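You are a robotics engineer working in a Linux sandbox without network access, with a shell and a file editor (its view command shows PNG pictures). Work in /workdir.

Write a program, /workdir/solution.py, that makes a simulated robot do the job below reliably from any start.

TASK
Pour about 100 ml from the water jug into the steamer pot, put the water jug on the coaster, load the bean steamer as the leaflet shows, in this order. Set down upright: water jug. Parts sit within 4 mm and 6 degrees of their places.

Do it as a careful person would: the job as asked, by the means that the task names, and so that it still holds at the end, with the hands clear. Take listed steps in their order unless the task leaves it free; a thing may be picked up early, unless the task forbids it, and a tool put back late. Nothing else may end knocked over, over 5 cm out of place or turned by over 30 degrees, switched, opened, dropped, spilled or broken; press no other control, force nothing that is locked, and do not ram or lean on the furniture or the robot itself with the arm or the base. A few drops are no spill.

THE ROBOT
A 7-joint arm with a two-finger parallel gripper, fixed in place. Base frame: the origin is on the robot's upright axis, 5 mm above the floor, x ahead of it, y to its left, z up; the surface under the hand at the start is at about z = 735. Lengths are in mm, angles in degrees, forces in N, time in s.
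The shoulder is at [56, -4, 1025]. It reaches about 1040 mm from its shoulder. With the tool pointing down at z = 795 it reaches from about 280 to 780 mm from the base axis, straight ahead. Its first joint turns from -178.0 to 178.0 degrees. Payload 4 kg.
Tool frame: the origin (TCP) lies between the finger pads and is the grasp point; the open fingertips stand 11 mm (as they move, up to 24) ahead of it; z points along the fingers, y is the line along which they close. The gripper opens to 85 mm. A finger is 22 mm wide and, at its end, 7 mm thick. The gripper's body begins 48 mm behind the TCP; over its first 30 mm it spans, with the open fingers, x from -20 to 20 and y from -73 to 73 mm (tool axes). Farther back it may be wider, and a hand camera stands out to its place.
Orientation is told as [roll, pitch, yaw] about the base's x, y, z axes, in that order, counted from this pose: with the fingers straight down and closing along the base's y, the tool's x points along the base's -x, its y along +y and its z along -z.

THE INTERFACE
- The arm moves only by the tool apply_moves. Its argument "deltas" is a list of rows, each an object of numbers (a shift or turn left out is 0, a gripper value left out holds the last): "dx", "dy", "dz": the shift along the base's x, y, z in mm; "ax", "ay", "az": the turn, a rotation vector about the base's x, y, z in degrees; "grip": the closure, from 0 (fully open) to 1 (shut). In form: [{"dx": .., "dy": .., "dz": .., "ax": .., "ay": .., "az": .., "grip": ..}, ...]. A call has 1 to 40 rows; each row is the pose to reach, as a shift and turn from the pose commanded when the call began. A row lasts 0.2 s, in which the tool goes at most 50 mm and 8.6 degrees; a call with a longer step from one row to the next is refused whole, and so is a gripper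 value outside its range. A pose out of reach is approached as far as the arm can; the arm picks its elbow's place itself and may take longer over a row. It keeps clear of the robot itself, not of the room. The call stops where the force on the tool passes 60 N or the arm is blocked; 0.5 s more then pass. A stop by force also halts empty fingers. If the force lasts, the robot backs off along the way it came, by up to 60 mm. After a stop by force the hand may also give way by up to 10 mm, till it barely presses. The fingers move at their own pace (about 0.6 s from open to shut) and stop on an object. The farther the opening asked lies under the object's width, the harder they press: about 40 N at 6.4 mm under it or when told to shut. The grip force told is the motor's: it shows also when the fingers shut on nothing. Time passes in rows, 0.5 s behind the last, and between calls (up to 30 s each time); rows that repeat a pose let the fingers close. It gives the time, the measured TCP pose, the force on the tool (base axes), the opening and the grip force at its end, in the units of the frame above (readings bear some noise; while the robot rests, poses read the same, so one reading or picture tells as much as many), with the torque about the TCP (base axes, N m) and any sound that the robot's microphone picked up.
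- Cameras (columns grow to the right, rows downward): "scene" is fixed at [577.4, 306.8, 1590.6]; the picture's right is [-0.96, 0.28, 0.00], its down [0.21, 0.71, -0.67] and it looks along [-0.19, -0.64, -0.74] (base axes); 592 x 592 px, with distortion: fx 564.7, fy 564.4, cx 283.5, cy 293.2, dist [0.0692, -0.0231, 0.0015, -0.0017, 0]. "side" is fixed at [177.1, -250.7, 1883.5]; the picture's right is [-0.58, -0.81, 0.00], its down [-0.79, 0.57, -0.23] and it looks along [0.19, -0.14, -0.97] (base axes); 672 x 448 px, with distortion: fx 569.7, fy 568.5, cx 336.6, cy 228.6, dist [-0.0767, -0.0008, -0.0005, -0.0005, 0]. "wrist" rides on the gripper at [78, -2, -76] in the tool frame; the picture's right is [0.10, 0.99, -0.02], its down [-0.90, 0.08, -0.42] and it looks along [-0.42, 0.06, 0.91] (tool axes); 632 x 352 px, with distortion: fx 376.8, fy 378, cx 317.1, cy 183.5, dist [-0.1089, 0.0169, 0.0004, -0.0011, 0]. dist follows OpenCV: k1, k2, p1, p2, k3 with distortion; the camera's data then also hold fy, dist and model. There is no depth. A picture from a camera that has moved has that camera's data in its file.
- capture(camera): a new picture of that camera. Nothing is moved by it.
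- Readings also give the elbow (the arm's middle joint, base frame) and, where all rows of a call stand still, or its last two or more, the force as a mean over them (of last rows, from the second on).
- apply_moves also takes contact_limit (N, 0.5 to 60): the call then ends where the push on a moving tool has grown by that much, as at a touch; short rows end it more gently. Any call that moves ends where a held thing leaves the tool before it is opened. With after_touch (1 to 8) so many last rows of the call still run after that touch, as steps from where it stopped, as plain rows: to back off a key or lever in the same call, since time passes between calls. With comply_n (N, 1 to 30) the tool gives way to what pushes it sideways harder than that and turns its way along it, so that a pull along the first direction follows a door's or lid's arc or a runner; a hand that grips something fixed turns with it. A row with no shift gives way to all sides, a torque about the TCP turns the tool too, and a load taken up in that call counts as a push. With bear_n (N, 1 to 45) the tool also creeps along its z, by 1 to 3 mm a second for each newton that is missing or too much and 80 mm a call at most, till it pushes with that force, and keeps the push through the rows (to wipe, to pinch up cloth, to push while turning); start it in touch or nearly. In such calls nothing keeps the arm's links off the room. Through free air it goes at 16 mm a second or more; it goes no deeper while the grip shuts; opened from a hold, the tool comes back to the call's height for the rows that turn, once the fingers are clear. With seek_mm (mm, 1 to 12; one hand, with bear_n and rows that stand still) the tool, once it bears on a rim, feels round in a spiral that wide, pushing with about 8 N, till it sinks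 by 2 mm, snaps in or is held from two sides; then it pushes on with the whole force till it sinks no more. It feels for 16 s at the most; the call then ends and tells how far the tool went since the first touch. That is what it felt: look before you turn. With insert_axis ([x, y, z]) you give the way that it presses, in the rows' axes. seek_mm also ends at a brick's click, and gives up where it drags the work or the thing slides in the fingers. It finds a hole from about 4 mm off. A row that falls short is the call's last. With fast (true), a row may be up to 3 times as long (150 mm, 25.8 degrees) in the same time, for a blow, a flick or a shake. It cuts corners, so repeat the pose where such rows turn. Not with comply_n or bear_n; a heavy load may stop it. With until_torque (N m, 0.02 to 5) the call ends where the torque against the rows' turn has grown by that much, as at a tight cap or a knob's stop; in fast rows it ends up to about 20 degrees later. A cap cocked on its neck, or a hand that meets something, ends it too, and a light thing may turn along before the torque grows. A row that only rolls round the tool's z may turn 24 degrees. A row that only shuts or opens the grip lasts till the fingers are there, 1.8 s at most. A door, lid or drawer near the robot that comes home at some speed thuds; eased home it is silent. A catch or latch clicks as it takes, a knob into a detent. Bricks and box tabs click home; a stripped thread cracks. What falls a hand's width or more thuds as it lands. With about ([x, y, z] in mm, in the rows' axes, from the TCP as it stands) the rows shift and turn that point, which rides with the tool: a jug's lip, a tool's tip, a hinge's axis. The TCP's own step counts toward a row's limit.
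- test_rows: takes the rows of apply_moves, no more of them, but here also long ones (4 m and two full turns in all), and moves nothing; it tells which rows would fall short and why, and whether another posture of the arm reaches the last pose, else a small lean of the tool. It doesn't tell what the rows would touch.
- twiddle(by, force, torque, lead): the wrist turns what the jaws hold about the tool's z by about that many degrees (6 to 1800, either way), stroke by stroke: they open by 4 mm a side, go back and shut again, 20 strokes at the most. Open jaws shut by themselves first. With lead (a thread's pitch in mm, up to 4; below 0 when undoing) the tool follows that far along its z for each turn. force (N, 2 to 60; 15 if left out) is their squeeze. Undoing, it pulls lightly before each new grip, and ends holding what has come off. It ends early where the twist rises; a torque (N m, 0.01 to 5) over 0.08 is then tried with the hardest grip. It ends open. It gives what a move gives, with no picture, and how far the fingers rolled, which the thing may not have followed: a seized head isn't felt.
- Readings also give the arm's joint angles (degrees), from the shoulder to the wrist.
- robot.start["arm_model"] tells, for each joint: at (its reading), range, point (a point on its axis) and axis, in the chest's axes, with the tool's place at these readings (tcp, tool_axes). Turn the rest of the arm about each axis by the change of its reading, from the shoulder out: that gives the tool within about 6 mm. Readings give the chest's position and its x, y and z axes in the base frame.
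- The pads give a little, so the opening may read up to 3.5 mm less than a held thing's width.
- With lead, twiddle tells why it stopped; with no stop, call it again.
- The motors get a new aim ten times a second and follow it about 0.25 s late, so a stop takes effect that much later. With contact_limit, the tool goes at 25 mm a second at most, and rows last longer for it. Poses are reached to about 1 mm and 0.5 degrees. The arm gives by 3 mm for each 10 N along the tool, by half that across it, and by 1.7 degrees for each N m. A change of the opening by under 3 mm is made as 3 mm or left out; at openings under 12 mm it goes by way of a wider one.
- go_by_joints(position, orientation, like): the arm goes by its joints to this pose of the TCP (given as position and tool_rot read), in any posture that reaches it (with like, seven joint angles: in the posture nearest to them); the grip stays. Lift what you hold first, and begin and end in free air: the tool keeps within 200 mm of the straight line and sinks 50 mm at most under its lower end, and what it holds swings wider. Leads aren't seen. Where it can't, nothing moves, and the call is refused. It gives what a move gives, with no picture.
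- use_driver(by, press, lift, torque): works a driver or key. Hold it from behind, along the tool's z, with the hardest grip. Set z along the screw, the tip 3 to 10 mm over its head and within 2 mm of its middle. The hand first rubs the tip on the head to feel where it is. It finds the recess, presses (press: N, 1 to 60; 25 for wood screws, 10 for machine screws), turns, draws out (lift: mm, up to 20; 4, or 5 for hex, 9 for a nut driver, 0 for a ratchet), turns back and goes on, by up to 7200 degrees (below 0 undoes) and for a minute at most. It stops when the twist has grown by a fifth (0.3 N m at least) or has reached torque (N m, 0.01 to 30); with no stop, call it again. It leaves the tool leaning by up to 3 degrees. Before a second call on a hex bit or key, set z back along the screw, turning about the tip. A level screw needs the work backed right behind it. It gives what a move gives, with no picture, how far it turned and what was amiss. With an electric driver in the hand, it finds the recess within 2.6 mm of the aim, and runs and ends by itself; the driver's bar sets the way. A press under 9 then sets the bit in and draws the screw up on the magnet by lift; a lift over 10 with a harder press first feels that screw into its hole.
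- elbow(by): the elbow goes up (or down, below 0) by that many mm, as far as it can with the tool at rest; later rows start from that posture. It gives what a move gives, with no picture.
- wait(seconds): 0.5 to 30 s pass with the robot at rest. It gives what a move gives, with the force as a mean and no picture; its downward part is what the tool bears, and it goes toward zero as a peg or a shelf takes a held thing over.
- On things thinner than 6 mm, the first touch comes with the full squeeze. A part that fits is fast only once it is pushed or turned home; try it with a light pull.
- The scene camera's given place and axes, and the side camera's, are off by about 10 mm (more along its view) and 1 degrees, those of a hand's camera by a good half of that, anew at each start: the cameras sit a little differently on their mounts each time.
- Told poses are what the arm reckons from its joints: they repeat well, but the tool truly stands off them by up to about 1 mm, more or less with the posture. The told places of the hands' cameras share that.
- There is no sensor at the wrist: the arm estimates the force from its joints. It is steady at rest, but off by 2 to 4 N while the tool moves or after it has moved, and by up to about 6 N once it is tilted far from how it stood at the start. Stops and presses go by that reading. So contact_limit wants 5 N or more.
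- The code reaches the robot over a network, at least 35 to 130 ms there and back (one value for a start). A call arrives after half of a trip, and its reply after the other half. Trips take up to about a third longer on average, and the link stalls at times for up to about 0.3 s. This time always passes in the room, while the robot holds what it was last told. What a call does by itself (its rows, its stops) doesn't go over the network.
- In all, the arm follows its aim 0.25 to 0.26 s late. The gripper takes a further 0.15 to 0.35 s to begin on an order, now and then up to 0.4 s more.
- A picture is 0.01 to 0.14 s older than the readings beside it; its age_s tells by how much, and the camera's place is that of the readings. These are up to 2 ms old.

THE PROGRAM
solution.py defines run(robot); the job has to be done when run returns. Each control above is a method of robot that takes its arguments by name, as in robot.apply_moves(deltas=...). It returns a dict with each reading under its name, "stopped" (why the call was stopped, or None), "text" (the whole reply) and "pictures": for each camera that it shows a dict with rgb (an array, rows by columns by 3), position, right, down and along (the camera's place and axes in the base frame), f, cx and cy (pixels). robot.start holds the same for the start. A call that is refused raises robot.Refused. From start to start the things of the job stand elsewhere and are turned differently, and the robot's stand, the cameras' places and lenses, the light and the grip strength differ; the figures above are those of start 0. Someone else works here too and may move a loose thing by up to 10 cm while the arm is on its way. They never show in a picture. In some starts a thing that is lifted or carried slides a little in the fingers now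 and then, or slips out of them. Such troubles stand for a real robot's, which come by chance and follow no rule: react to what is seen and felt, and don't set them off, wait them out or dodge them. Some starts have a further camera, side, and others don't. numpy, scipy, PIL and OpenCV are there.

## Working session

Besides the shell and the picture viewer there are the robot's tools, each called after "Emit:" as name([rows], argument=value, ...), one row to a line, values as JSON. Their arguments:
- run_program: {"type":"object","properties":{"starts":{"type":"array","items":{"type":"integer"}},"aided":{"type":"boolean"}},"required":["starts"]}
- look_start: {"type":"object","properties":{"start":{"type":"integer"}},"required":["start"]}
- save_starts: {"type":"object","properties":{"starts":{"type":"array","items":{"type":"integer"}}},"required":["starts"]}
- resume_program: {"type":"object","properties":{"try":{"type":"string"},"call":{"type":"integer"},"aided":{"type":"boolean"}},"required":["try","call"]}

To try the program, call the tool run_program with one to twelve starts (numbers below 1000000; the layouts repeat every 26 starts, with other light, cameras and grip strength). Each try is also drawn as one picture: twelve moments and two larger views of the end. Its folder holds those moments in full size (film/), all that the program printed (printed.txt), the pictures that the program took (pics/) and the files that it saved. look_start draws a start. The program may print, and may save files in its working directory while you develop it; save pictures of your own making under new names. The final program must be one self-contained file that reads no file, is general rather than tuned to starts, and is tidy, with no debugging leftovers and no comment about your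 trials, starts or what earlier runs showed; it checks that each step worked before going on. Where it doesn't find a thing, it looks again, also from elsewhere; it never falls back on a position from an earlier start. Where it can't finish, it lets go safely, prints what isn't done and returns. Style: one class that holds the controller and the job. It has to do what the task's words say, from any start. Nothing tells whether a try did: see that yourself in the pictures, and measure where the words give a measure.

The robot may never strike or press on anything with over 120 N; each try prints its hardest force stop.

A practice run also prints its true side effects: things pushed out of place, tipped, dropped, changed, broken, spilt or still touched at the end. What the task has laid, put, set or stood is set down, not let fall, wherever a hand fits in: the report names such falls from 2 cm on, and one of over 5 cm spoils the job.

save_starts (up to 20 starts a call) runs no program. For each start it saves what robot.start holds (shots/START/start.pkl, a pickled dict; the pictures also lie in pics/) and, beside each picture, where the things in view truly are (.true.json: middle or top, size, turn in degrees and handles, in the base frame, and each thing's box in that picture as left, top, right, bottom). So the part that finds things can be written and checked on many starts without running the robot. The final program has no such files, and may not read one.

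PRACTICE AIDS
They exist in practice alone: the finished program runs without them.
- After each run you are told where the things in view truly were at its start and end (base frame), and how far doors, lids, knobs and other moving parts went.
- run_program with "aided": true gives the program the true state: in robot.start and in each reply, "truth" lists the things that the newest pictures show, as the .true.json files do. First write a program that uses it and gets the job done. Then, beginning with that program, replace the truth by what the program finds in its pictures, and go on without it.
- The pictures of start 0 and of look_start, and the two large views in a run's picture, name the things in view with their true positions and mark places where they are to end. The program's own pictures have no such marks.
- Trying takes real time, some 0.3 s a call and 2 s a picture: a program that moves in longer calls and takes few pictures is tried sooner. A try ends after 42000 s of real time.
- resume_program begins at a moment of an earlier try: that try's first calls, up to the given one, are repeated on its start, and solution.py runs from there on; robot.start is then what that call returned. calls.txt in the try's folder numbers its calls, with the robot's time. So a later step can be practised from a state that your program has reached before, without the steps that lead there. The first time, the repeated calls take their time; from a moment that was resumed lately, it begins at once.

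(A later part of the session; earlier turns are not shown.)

View /workdir/tmp/scene.png

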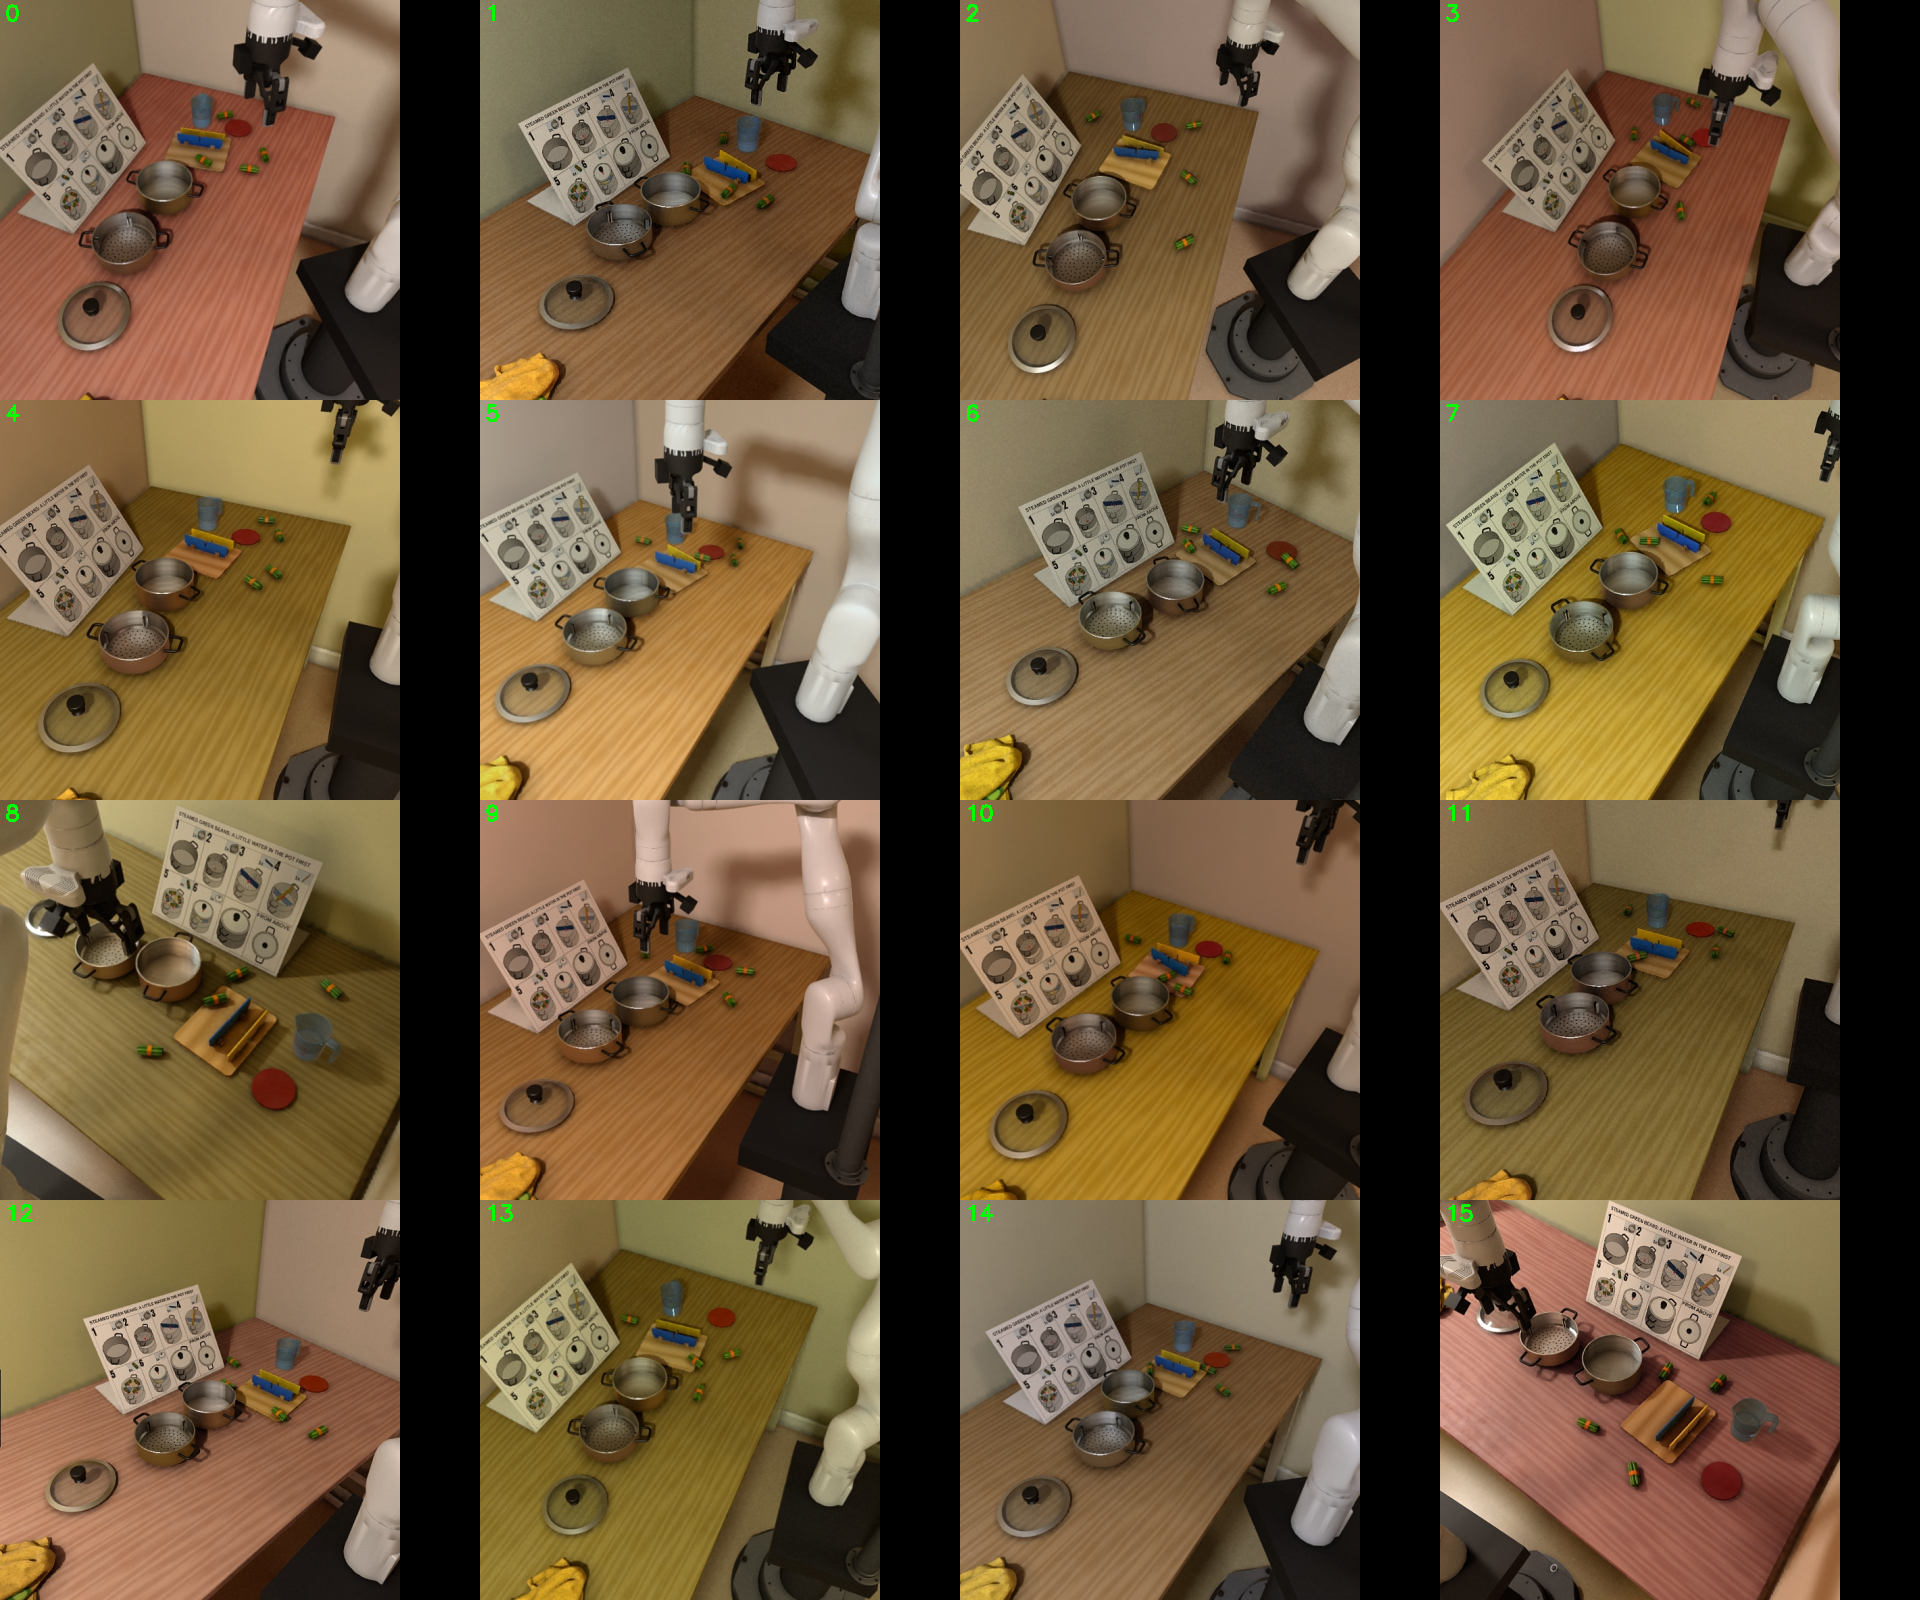

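View /workdir/tmp/side.png

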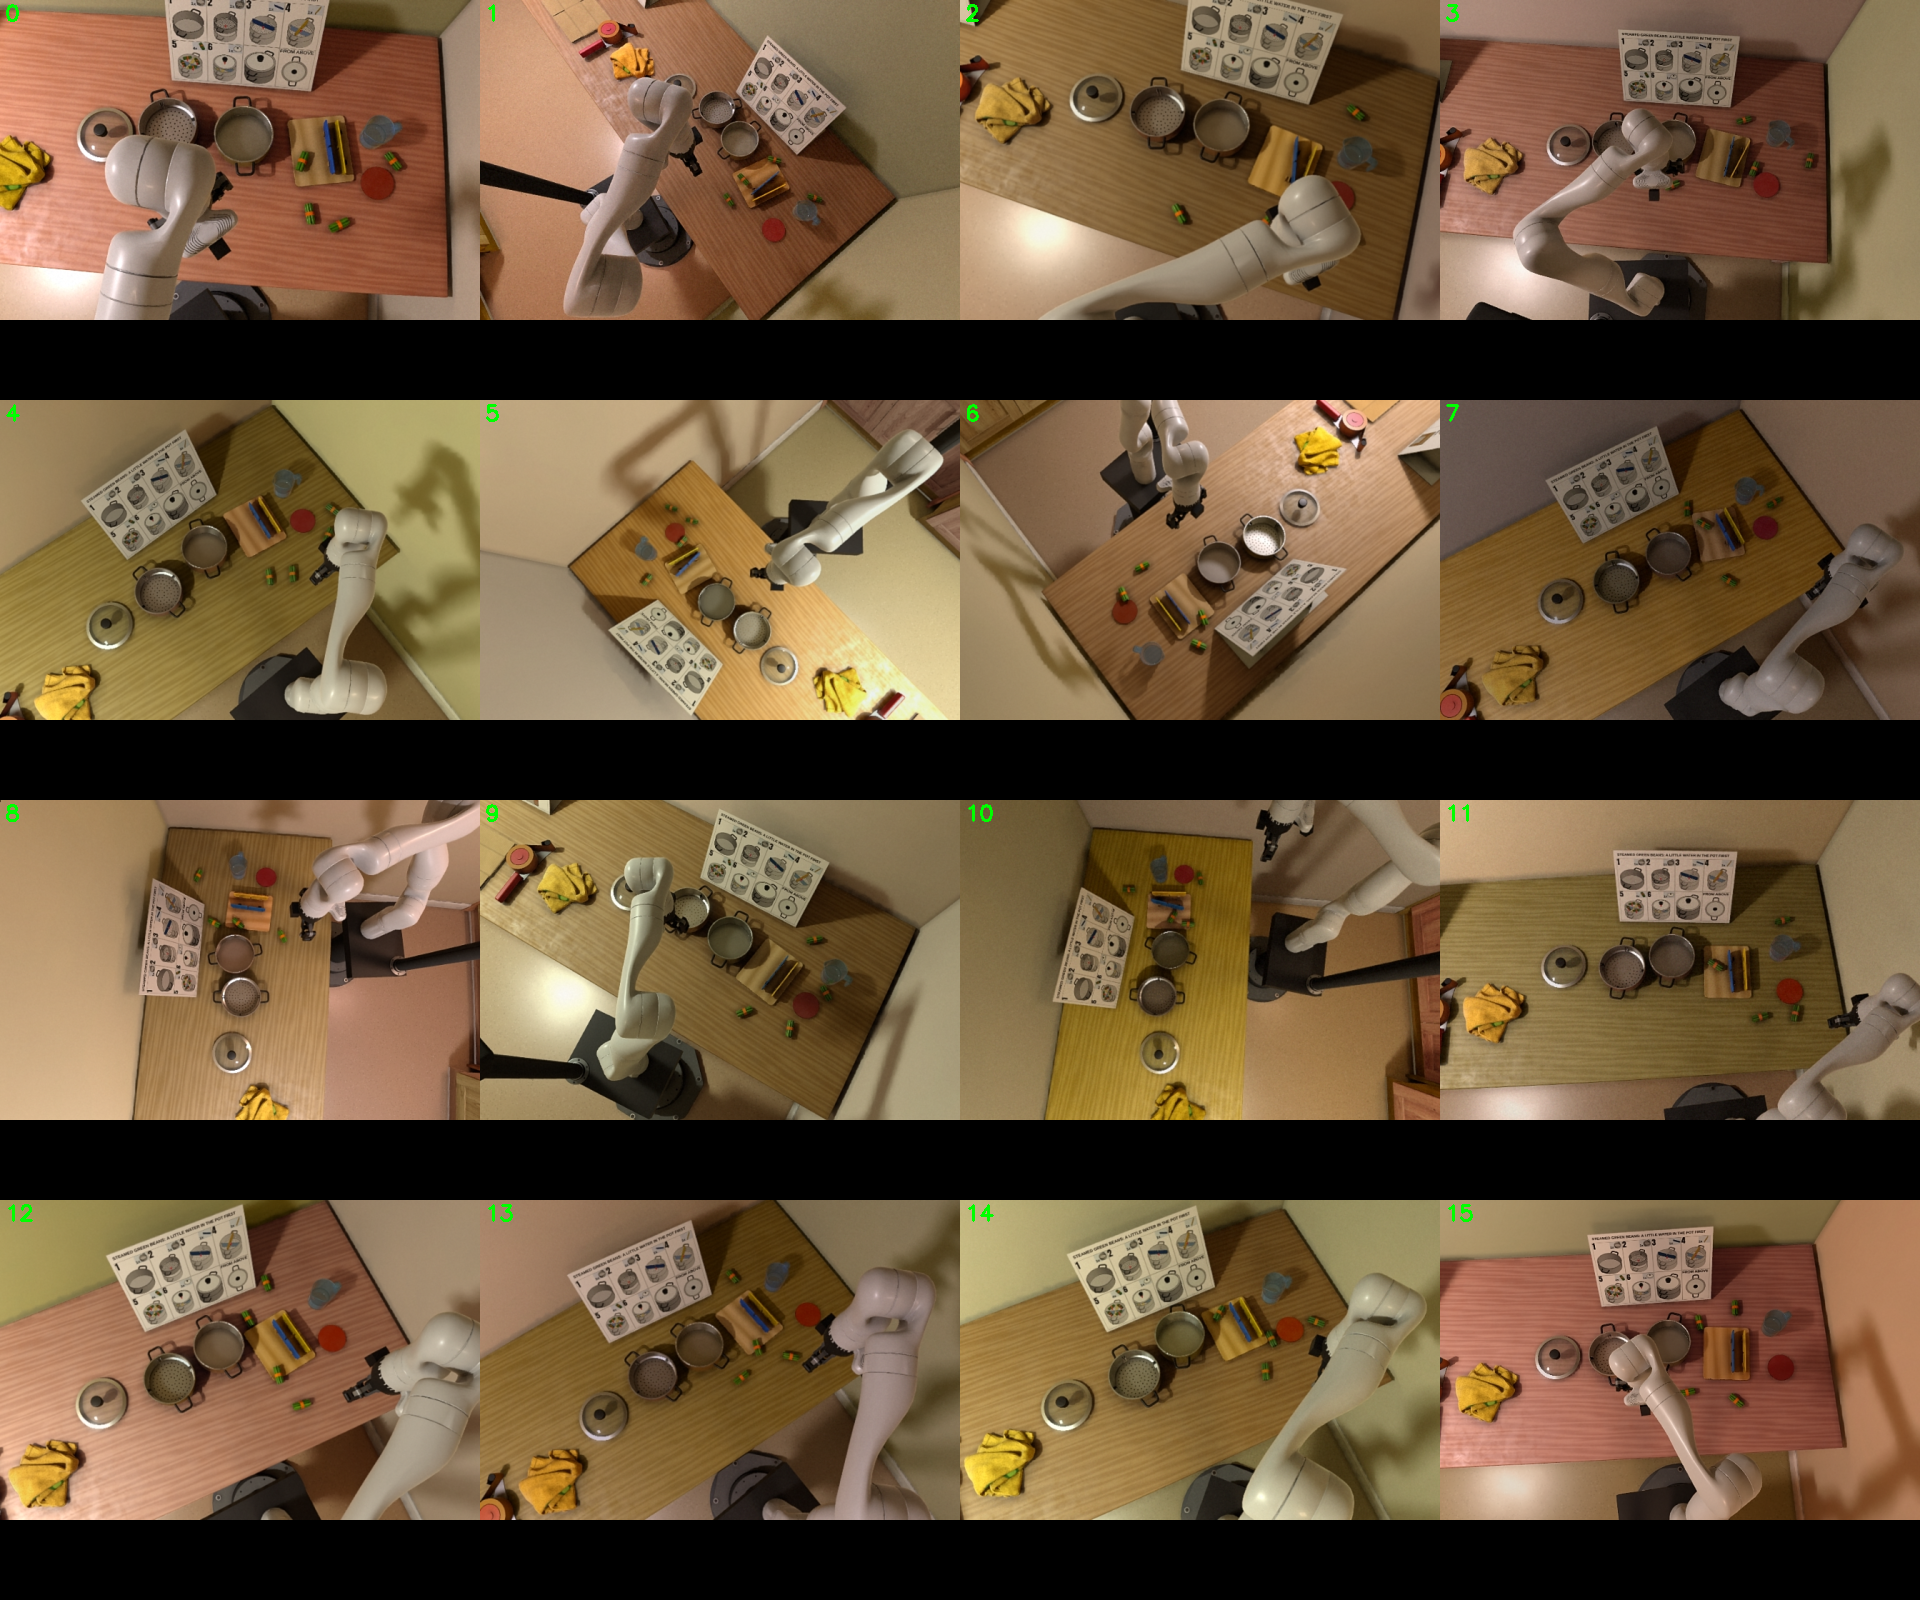

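```bash
cd /workdir; mkdir -p dev; cat > dev/base0.py <<'E'
import numpy as np, cv2, pickle
from scipy.spatial.transform import Rotation as Rot
R0=np.diag([-1.,1.,-1.])
def rot_of(r): return Rot.from_euler('xyz',r['tool_rot'],degrees=True).as_matrix()@R0
def Rz(a): return Rot.from_euler('z',a,degrees=True).as_matrix()
def Ry(a): return Rot.from_euler('y',a,degrees=True).as_matrix()
def Rx(a): return Rot.from_euler('x',a,degrees=True).as_matrix()
def down(yaw,lean=0): return Rz(yaw)@Ry(-lean)@R0
class B:
    def __init__(s,robot):
        s.robot=robot; s.r=robot.start
        s.p=np.array(s.r['position'],float); s.R=rot_of(s.r); s.n=0; s.g=None
        w=s.r['pictures'].get('wrist') if s.r.get('pictures') else None
        if w is None:
            s.r=robot.capture(camera='wrist'); w=s.r['pictures']['wrist']
        s.cp=s.R.T@(w['position']-s.p); s.cR=s.R.T@np.stack([w['right'],w['down'],w['along']],1)
        s.truth=robot.start.get('truth')
    def T(s,name): return [t for t in s.truth if name in t['name']]
    def show(s,tag):
        r=s.r
        print(tag,'t',r['t'],'p',r['position'],'err',np.round(np.array(r['position'])-s.p,1),r['tool_rot'],'F',r['force'],'M',r['moment'],'w',r['grip_width'],r['grip_force'],'q',r['joint angles'],r['stopped'])
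    def move(s,p=None,R=None,grip=None,v=45,w=8,hold=0,**kw):
        p=s.p if p is None else np.array(p,float); R=s.R if R is None else R
        rv=Rot.from_matrix(R@s.R.T).as_rotvec(degrees=True); d=p-s.p
        n=max(1,int(np.ceil(max(np.linalg.norm(d)/v,np.linalg.norm(rv)/w))))
        fs=[(i+1)/n for i in range(n)]+[1]*hold; f0=0
        while fs:
            ch,fs=fs[:40],fs[40:]
            rows=[]
            for f in ch:
                a=d*(f-f0);b=rv*(f-f0)
                row=dict(dx=a[0],dy=a[1],dz=a[2],ax=b[0],ay=b[1],az=b[2])
                if grip is not None: row['grip']=grip
                rows.append({k:float(x) for k,x in row.items()})
            s.r=s.robot.apply_moves(deltas=rows,**kw)
            s.p=s.p+a; s.R=Rot.from_rotvec(b,degrees=True).as_matrix()@s.R; f0=ch[-1]
            if s.r['stopped']:
                print('STOP',s.r['text']); s.p=np.array(s.r['position'],float); s.R=rot_of(s.r); break
        return s.r
    def snap(s,name,cam='wrist'):
        r=s.robot.capture(camera=cam); s.r=r
        pickle.dump(r,open(f'v{s.n:02d}_{name}.pkl','wb')); s.n+=1
        return r
    def look(s,target,dist,yaw,lean=0,name='x'):
        R=down(yaw,lean); cam=np.array(target,float)-dist*(R@s.cR[:,2])
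        s.move(cam-R@s.cp,R,hold=1); s.show(name); return s.snap(name)
E
cat dev/base0.py > solution.py; cat >> solution.py <<'E'
def run(robot):
    b=B(robot)
    print([x for x in dir(robot) if not x.startswith('_')])
    print(b.truth)
    pot=np.array(b.T('pot')[0]['centre']); bas=np.array(b.T('basket')[0]['centre']); lid=np.array(b.T('lid')[0]['centre']); jug=np.array(b.T('jug')[0]['centre'])
    dv=[np.array(t['centre']) for t in b.T('divider')]
    r=b.move(b.p+[0,0,-10]); print(r.keys(), r['pictures'].keys(), r['text'])
    L=np.array([850,-20,860.])
    b.look(L,380,0,25,'leaf')
    b.look(L+[0,90,0],220,0,25,'leaf')
    b.look(L+[0,-90,0],220,0,25,'leaf')
    b.look(bas,330,0,-15,'basket')
    b.look(bas,220,0,-15,'basket')
    b.look(bas,220,0,25,'basket')
    b.look(lid,240,0,-15,'lid')
    b.look(lid,240,0,40,'lid')
    b.look(pot,260,0,-15,'pot')
    b.look((pot+bas)/2,330,0,45,'potside')
    b.look((dv[0]+dv[1])/2,260,0,-15,'div')
    b.look((dv[0]+dv[1])/2,240,-80,20,'div')
    b.look(jug,260,-80,20,'jug')
    b.look(jug,260,-10,-15,'jug')
    b.look(jug,260,-10,40,'jug')
    b.look((dv[0]+dv[1])/2,320,0,0,'div')
    b.look((dv[0]+dv[1])/2,280,80,10,'div')
E
```

```text
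(no output)
```

Emit:
run_program(starts=[12], aided=true)

```text
start 12: the program ran to its end; ended at 46 s after 35 calls; force stops 0; side effects: none; picture: runs/002_start12/film.png
truly, at the start (base frame, mm): water jug middle [637.0, -487.0, 784.0], turned -91.0 degrees; steamer pot middle [630.0, -86.0, 772.0], turned -85.0 degrees; coaster middle [496.0, -454.0, 740.0], turned -84.0 degrees; steamer basket middle [604.0, 102.0, 767.0], turned -86.0 degrees; steamer lid middle [639.0, 340.0, 765.0], turned -84.0 degrees; steamer divider middle [558.0, -300.0, 765.0], turned -175.0 degrees; steamer divider middle [562.0, -342.0, 765.0], turned -175.0 degrees; green bean bundle middle [463.0, -223.0, 756.0], turned -13.0 degrees; green bean bundle middle [774.0, -345.0, 748.0], turned -10.0 degrees; green bean bundle middle [343.0, -246.0, 748.0], turned -100.0 degrees; green bean bundle middle [684.0, -225.0, 748.0], turned -1.0 degrees
truly, at the end (base frame, mm): water jug middle [637.0, -487.0, 784.0], turned -91.0 degrees; steamer pot middle [630.0, -86.0, 772.0], turned -85.0 degrees; coaster middle [496.0, -454.0, 740.0], turned -84.0 degrees; steamer basket middle [604.0, 102.0, 767.0], turned -86.0 degrees; steamer lid middle [639.0, 340.0, 765.0], turned -84.0 degrees; steamer divider middle [558.0, -300.0, 765.0], turned -175.0 degrees; steamer divider middle [562.0, -342.0, 765.0], turned -175.0 degrees; green bean bundle middle [463.0, -223.0, 756.0], turned -13.0 degrees; green bean bundle middle [774.0, -345.0, 748.0], turned -10.0 degrees; green bean bundle middle [343.0, -246.0, 748.0], turned -100.0 degrees; green bean bundle middle [684.0, -225.0, 748.0], turned -1.0 degrees; small cutting board middle [556.0,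 -280.0, 748.0], turned -85.0 degrees
M [0.14, -0.12, 0.0] w 85.3 0.1 q [24.2, 56.2, 54.0, 35.8, -41.7, 114.3, -175.0] None
basket t 12.6 p [630.2, 114.2, 893.1] err [-0.3 -0.1 -0.4] [0.0, 15.1, 0.1] F [0.5, 0.6, 0.7] M [-0.04, -0.1, 0.0] w 85.3 0.2 q [25.9, 62.2, 52.1, 45.9, -42.0, 101.2, -171.1] None
basket t 14.8 p [542.9, 114.3, 881.1] err [-0.1  0.   0.1] [-0.1, -25.1, -0.1] F [-1.0, 0.4, 0.4] M [-0.23, -0.11, -0.06] w 85.3 0.1 q [65.0, 41.8, 72.0, 118.6, -70.5, 37.9, -132.2] None
lid t 18.4 p [624.5, 278.6, 902.0] err [-38.4 -74.4  -9.3] [0.0, 2.6, 0.1] F [-1.3, 0.4, 1.7] M [0.11, -0.35, -0.07] w 85.3 0.1 q [49.2, 75.7, 101.3, 51.5, -85.3, 110.1, -175.4] None
lid t 20.9 p [494.2, 278.0, 859.1] err [-38.6 -75.   -9.4] [0.0, -52.7, 0.2] F [-1.8, 1.9, -0.9] M [-0.08, -0.24, -0.2] w 85.3 0.0 q [102.2, 103.3, 110.9, 129.7, -109.4, 66.3, -154.3] None
pot t 24.1 p [613.1, -146.7, 928.4] err [-38.2 -74.4  -9.8] [0.1, 2.4, 0.0] F [0.7, 0.7, 0.9] M [0.07, -0.04, -0.03] w 85.3 0.0 q [16.3, 66.3, 91.2, 66.8, -66.6, 101.7, -127.0] None
potside t 26.5 p [457.0, -81.4, 900.8] err [  37.9 -105.5    3. ] [0.1, -38.0, 0.1] F [-2.6, 0.2, 0.6] M [-0.15, -0.38, 0.22] w 85.3 0.0 q [37.9, 49.2, 99.6, 145.0, -95.6, 75.8, -63.2] None
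div t 30.0 p [594.5, -362.6, 930.1] err [ 13.2 -55.3  -1.1] [0.0, 12.8, 0.0] F [-0.6, 0.2, 1.3] M [-0.13, -0.21, -0.1] w 85.3 0.0 q [-26.2, 71.7, 77.3, 9.5, -66.2, 116.2, -141.1] None
div t 33.1 p [577.0, -317.1, 901.3] err [ 15.4 -61.7   2.7] [-3.0, -18.1, -68.8] F [-1.4, 1.1, 0.6] M [-0.16, -0.43, 0.13] w 85.3 0.1 q [9.6, 82.6, 113.3, 80.7, -84.4, 95.8, -175.4] None
jug t 34.1 p [581.5, -326.0, 902.6] err [-55.4  82.  -29.7] [-3.1, -17.9, -68.2] F [-2.0, 1.5, 0.9] M [-0.3, -0.28, -0.06] w 85.3 0.0 q [8.5, 81.4, 111.5, 78.8, -83.6, 94.5, -175.5] None
jug t 37.1 p [597.8, -379.6, 916.2] err [-62.5  97.7 -34. ] [-1.0, 10.5, -13.0] F [0.0, -0.1, 0.5] M [-0.09, -0.11, 0.05] w 85.3 0.0 q [-31.1, 73.7, 95.6, 2.3, -89.9, 116.0, -157.6] None
jug t 40.5 p [455.0, -354.9, 863.2] err [-62.4  97.1 -33.6] [2.4, -44.6, -14.1] F [-1.9, 1.2, 0.0] M [-0.21, -0.24, 0.03] w 85.3 0.1 q [-11.6, 68.8, 85.7, 123.9, -111.6, 100.0, -58.8] None
div t 42.7 p [452.2, -207.7, 953.0] err [-62.4  97.6 -33.4] [-0.4, -4.5, -2.8] F [-0.6, -0.3, 0.7] M [0.02, -0.2, 0.08] w 85.3 0.0 q [18.4, 62.8, 107.5, 100.9, -64.1, 99.5, -94.0] None
div t 45.9 p [473.2, -281.9, 907.7] err [-62.   97.3 -33.7] [0.3, -14.7, 77.2] F [-0.5, 1.2, 1.0] M [-0.32, -0.14, 0.08] w 85.3 0.0 q [-6.1, 58.2, 78.7, 82.2, -61.5, 98.7, -19.5] None
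```

```bash
cd /workdir/runs/002_start12; ls . pics film; head -c 6000 printed.txt; cat calls.txt | head; cat > /workdir/dev/mont.py <<'E'
import sys,pickle,cv2,numpy as np,glob
def load(f):
    if f.endswith('.pkl'):
        r=pickle.load(open(f,'rb')); p=list(r['pictures'].values())[0] if 'pictures' in r else r
        return p['rgb'][:,:,::-1].copy()
    return cv2.imread(f)
def mont(ims,cols,k=1,names=None):
    ims=[cv2.resize(i,None,fx=k,fy=k,interpolation=cv2.INTER_CUBIC if k>1 else cv2.INTER_AREA) for i in ims]
    H=max(i.shape[0] for i in ims);W=max(i.shape[1] for i in ims)
    rows=-(-len(ims)//cols); c=np.zeros((rows*H,cols*W,3),np.uint8)
    for n,i in enumerate(ims):
        y,x=n//cols*H,n%cols*W; c[y:y+i.shape[0],x:x+i.shape[1]]=i
        if names: cv2.putText(c,names[n],(x+4,y+16),0,.5,(0,255,0),1)
    return c
if __name__=='__main__':
    out,cols,k=sys.argv[1],int(sys.argv[2]),float(sys.argv[3]); fs=sys.argv[4:]
    cv2.imwrite(out,mont([load(f) for f in fs],cols,k,[f.split('/')[-1][:-4] for f in fs]))
E
python3 /workdir/dev/mont.py /workdir/tmp/a.png 2 1.5 v0[0-5]*.pkl; python3 /workdir/dev/mont.py /workdir/tmp/b.png 3 1 v0[6-9]*.pkl v1*.pkl
```

```text
.:
calls.txt
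film
film.png
pics
printed.txt
solution.py
v00_leaf.pkl
v01_leaf.pkl
v02_leaf.pkl
v03_basket.pkl
v04_basket.pkl
v05_basket.pkl
v06_lid.pkl
v07_lid.pkl
v08_pot.pkl
v09_potside.pkl
v10_div.pkl
v11_div.pkl
v12_jug.pkl
v13_jug.pkl
v14_jug.pkl
v15_div.pkl
v16_div.pkl

film:
00_0s.png
01_6s.png
02_6s.png
03_13s.png
04_18s.png
05_24s.png
06_24s.png
07_30s.png
08_37s.png
09_43s.png
10_43s.png
11_46s.png

pics:
000_scene.json
000_scene.png
000_side.json
000_side.png
000_wrist.json
000_wrist.png
003_wrist.json
003_wrist.png
006_wrist.json
006_wrist.png
008_wrist.json
008_wrist.png
010_wrist.json
010_wrist.png
013_wrist.json
013_wrist.png
015_wrist.json
015_wrist.png
018_wrist.json
018_wrist.png
020_wrist.json
020_wrist.png
023_wrist.json
023_wrist.png
025_wrist.json
025_wrist.png
028_wrist.json
028_wrist.png
030_wrist.json
030_wrist.png
032_wrist.json
032_wrist.png
035_wrist.json
035_wrist.png
037_wrist.json
037_wrist.png
040_wrist.json
040_wrist.png
042_wrist.json
042_wrist.png
['Refused', 'start']
[{'name': 'water jug', 'centre': [637.0, -487.0, 784.0], 'size': [118.0, 80.0, 95.0], 'yaw': -91.0, 'tilt': 0, 'foot_top_z': [737.0, 832.0], 'handles': [[637.0, -540.0, 789.0]]}, {'name': 'steamer pot', 'centre': [630.0, -86.0, 772.0], 'size': [164.0, 238.0, 70.0], 'yaw': -85.0, 'tilt': 0, 'foot_top_z': [737.0, 807.0]}, {'name': 'coaster', 'centre': [496.0, -454.0, 740.0], 'size': [96.0, 96.0, 6.0], 'yaw': -84.0, 'tilt': 0, 'foot_top_z': [737.0, 743.0]}, {'name': 'steamer basket', 'centre': [604.0, 102.0, 767.0], 'size': [164.0, 240.0, 60.0], 'yaw': -86.0, 'tilt': 0, 'foot_top_z': [737.0, 797.0]}, {'name': 'steamer lid', 'centre': [639.0, 340.0, 765.0], 'size': [166.0, 166.0, 56.0], 'yaw': -84.0, 'tilt': 0, 'foot_top_z': [737.0, 793.0], 'handles': [[639.0, 340.0, 786.0]]}, {'name': 'steamer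 divider', 'centre': [558.0, -300.0, 765.0], 'size': [154.0, 4.0, 40.0], 'yaw': -175.0, 'tilt': 0, 'foot_top_z': [745.0, 785.0]}, {'name': 'steamer divider', 'centre': [562.0, -342.0, 765.0], 'size': [154.0, 4.0, 40.0], 'yaw': -175.0, 'tilt': 0, 'foot_top_z': [745.0, 785.0]}, {'name': 'green bean bundle', 'centre': [463.0, -223.0, 756.0], 'size': [60.0, 25.0, 23.0], 'yaw': -13.0, 'tilt': 0, 'foot_top_z': [745.0, 767.0]}, {'name': 'green bean bundle', 'centre': [774.0, -345.0, 748.0], 'size': [60.0, 25.0, 23.0], 'yaw': -10.0, 'tilt': 0, 'foot_top_z': [737.0, 759.0]}, {'name': 'green bean bundle', 'centre': [343.0, -246.0, 748.0], 'size': [60.0, 25.0, 23.0], 'yaw': -100.0, 'tilt': 0, 'foot_top_z': [737.0, 759.0]}, {'name': 'green bean bundle', 'centre': [684.0, -225.0, 748.0], 'size': [60.0, 25.0, 23.0], 'yaw': -1.0, 'tilt': 0, 'foot_top_z': [737.0, 759.0]}]
dict_keys(['stopped', 'text', 't', 'position', 'tool_rot', 'force', 'moment', 'grip_width', 'grip_force', 'joint angles', 'elbow', "joints allow a turn about the tool's z of", 'chest position', 'chest axes', 'truth', 'pictures']) dict_keys([]) t: 1.3
position: [316.4, -301.4, 1124.6]
tool_rot: [0.0, 0.0, 0.1]
force: [-0.7, 0.2, 1.4]
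moment: [-0.23, -0.19, 0.02]
grip_width: 85.3
grip_force: 0.0
joint angles: [-30.7, 11.3, 24.4, 80.1, -4.6, 89.6, -125.1]
elbow: [129.8, -48.0, 1436.9]
joints allow a turn about the tool's z of: [50.0, -310.0]
chest position: [0.0, -0.1, 1024.7]
chest axes: [[1.0, 0.0, 0.0], [0.0, 1.0, 0.0], [0.0, 0.0, 1.0]]
leaf t 4.3 p [671.1, -1.7, 1081.2] err [ 0.   0.5 -0.8] [0.2, -24.8, -0.3] F [-0.9, 1.1, 0.2] M [-0.28, -0.05, 0.12] w 85.3 0.1 q [7.0, 23.8, 11.7, 75.2, -7.1, 56.7, -174.9] None
leaf t 6.5 p [788.9, 82.7, 974.3] err [-0.1  0.4  0.3] [0.2, -24.9, -0.3] F [-1.5, 1.9, 0.2] M [-0.49, -0.1, -0.31] w 85.3 0.2 q [19.6, 46.2, 27.3, 58.3, -21.8, 54.7, -175.6] None
leaf t 8.4 p [788.8, -97.6, 974.1] err [-0.2  0.1  0.1] [0.3, -24.9, -0.3] F [-1.5, 0.4, 0.7] M [-0.21, -0.03, 0.15] w 85.3 0.1 q [2.1, 46.5, 27.0, 57.5, -30.0, 56.9, -155.6] None
basket t 10.9 p [615.7, 118.1, 1002.8] err [-0.4  0.   0.3] [0.0, 14.8, 0.1] F [0.5, -0.4, 0.8] M [0.14, -0.12, 0.0] w 85.3 0.1 q [24.2, 56.2, 54.0, 35.8, -41.7, 114.3, -175.0] None
basket t 12.6 p [630.2, 114.2, 893.1] err [-0.3 -0.1 -0.4] [0.0, 15.1, 0.1] F [0.5, 0.6, 0.7] M [-0.04, -0.1, 0.0] w 85.3 0.2 q [25.9, 62.2, 52.1, 45.9, -42.0, 101.2, -171.1] None
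basket t 14.8 p [542.9, 114.3, 881.1] err [-0.1  0.   0.1] [-0.1, -25.1, -0.1] F [-1.0, 0.4, 0.4] M [-0.23, -0.11, -0.06] w 85.3 0.1 q [65.0, 41.8, 72.0, 118.6, -70.5, 37.9, -132.2] None
lid t 18.4 p [624.5, 278.6, 902.0] err [-38.4 -74.4  -9.3] [0.0, 2.6, 0.1] F [-1.3, 0.4, 1.7] M [0.11, -0.35, -0.07] w 85.3 0.1 q [49.2, 75.7, 101.3, 51.5, -85.3, 110.1, -175.4] None
lid t 20.9 p [494.2, 278.0, 859.1] err [-38.6 -75.   -9.4] [0.0, -52.7, 0.2] F [-1.8, 1.9, -0.9] M [-0.08, -0.24, -0.2] w 85.3 0.0 q [102.2, 103.3, 110.9, 129.7, -109.4, 66.3, -154.3] None
pot t 24.1 p [613.1, -146.7, 928.4] err [-38.2 -74.4  -9.8] [0.1, 2.4, 0.0] F [0.7, 0.7, 0.9] M [0.07, -0.04, -0.03] w 85.3 0.0 q [16.3, 66.3, 91.2, 66.8, -66.6, 101.7, -127.0] None
potside t 26.5 p [457.0, -81.4, 900.8] err [  37.9 -105.5    3. ] [0.1, -38.0, 0.1] F [-2.6, 0.2, 0.6] M [-0.15, -0.38, 0.22] w 85.3 0.0 q [37.9, 49.2, 99.6, 145.0, -95.6, 75.8, -63.2] None
div t 30.0 p [594.5, -362.6, 930.1] err [ 13.2 -55.3  -1.1] [0.0, 12.8, 0.0] F [-0.6, 0.2, 1.3] M [-0.13, -0.21, -0.1] w 85.3 0.0 q [-26.2, 71.7, 77.3, 9.5, -66.2, 116.2, -141.1] None
div t 33.1 p [577.0, -317.1, 901.3] err [ 15.4 -61.7   2.7] [-3.0, -18.1, -68.8] F [-1.4, 1.1, 0.6] M [-0.16, -0.43, 0.13] w 85.3 0.1 q [9.6, 82.6, 113.3, 80.7, -84.4, 95.8, -175.4] None
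jug t 34.1 p [581.5, -326.0, 902.6] err [-55.4  82.  -29.7] [-3.1, -17.9, -68.2] F [-2.0, 1.5, 0.9] M [-0.3, -0.28, -0.06] w 85.3 0.0 q [8.5, 81.4, 111.5, 78.8, -83.6, 94.5, -175.5] None
jug t 37.1 p [597.8, -379.6, 916.2] err [-62.5  97.7 -34. ] [-1.0, 10.5, -13.0] F [0.0, -0.1, 0.5] M [-0.09, -0.11, 0.05] w 85.3 0.0 q [-31.1, 73.7, 95.6, 2.3, -89.9, 116.0, -157.6] None
jug t 40.5 p [455.0, -354.9, 863.2] err [-62.4  97.1 -33.6] [2.4, -44.6, -14.1] F [-1.9, 1.2, 0.0] M [-0.21, -0.24, 0.03] w 85.3 0.1 q [-11.6, 68.8, 85.7, 123.9, -111.6, 100.0, -58.8] None
div t 42.7 p [452.2, -207.7, 953.0] err [-62.4  97.6 -33.4] [-0.4, -4.5, -2.8] F [-0.6, -0.3, 0.7] M [0.02, -0.2, 0.08] w 85.3 0.0 q [18.4, 62.8, 107.5, 100.9, -64.1, 99.5, -94.0] None
div t 45.9 p [473.2, -281.9, 907.7] err [-62.   97.3 -33.7] [0.3, -14.7, 77.2] F [-0.5, 1.2, 1.0] M [-0.32, -0.14, 0.08] w 85.3 0.0 q [-6.1, 58.2, 78.7, 82.2, -61.5, 98.7, -19.5] None
1 1.3 s apply_moves
2 4.3 s apply_moves
3 4.5 s capture
4 6.5 s apply_moves
5 6.6 s capture
6 8.4 s apply_moves
7 8.6 s capture
8 10.9 s apply_moves
9 11.1 s capture
10 12.6 s apply_moves
```

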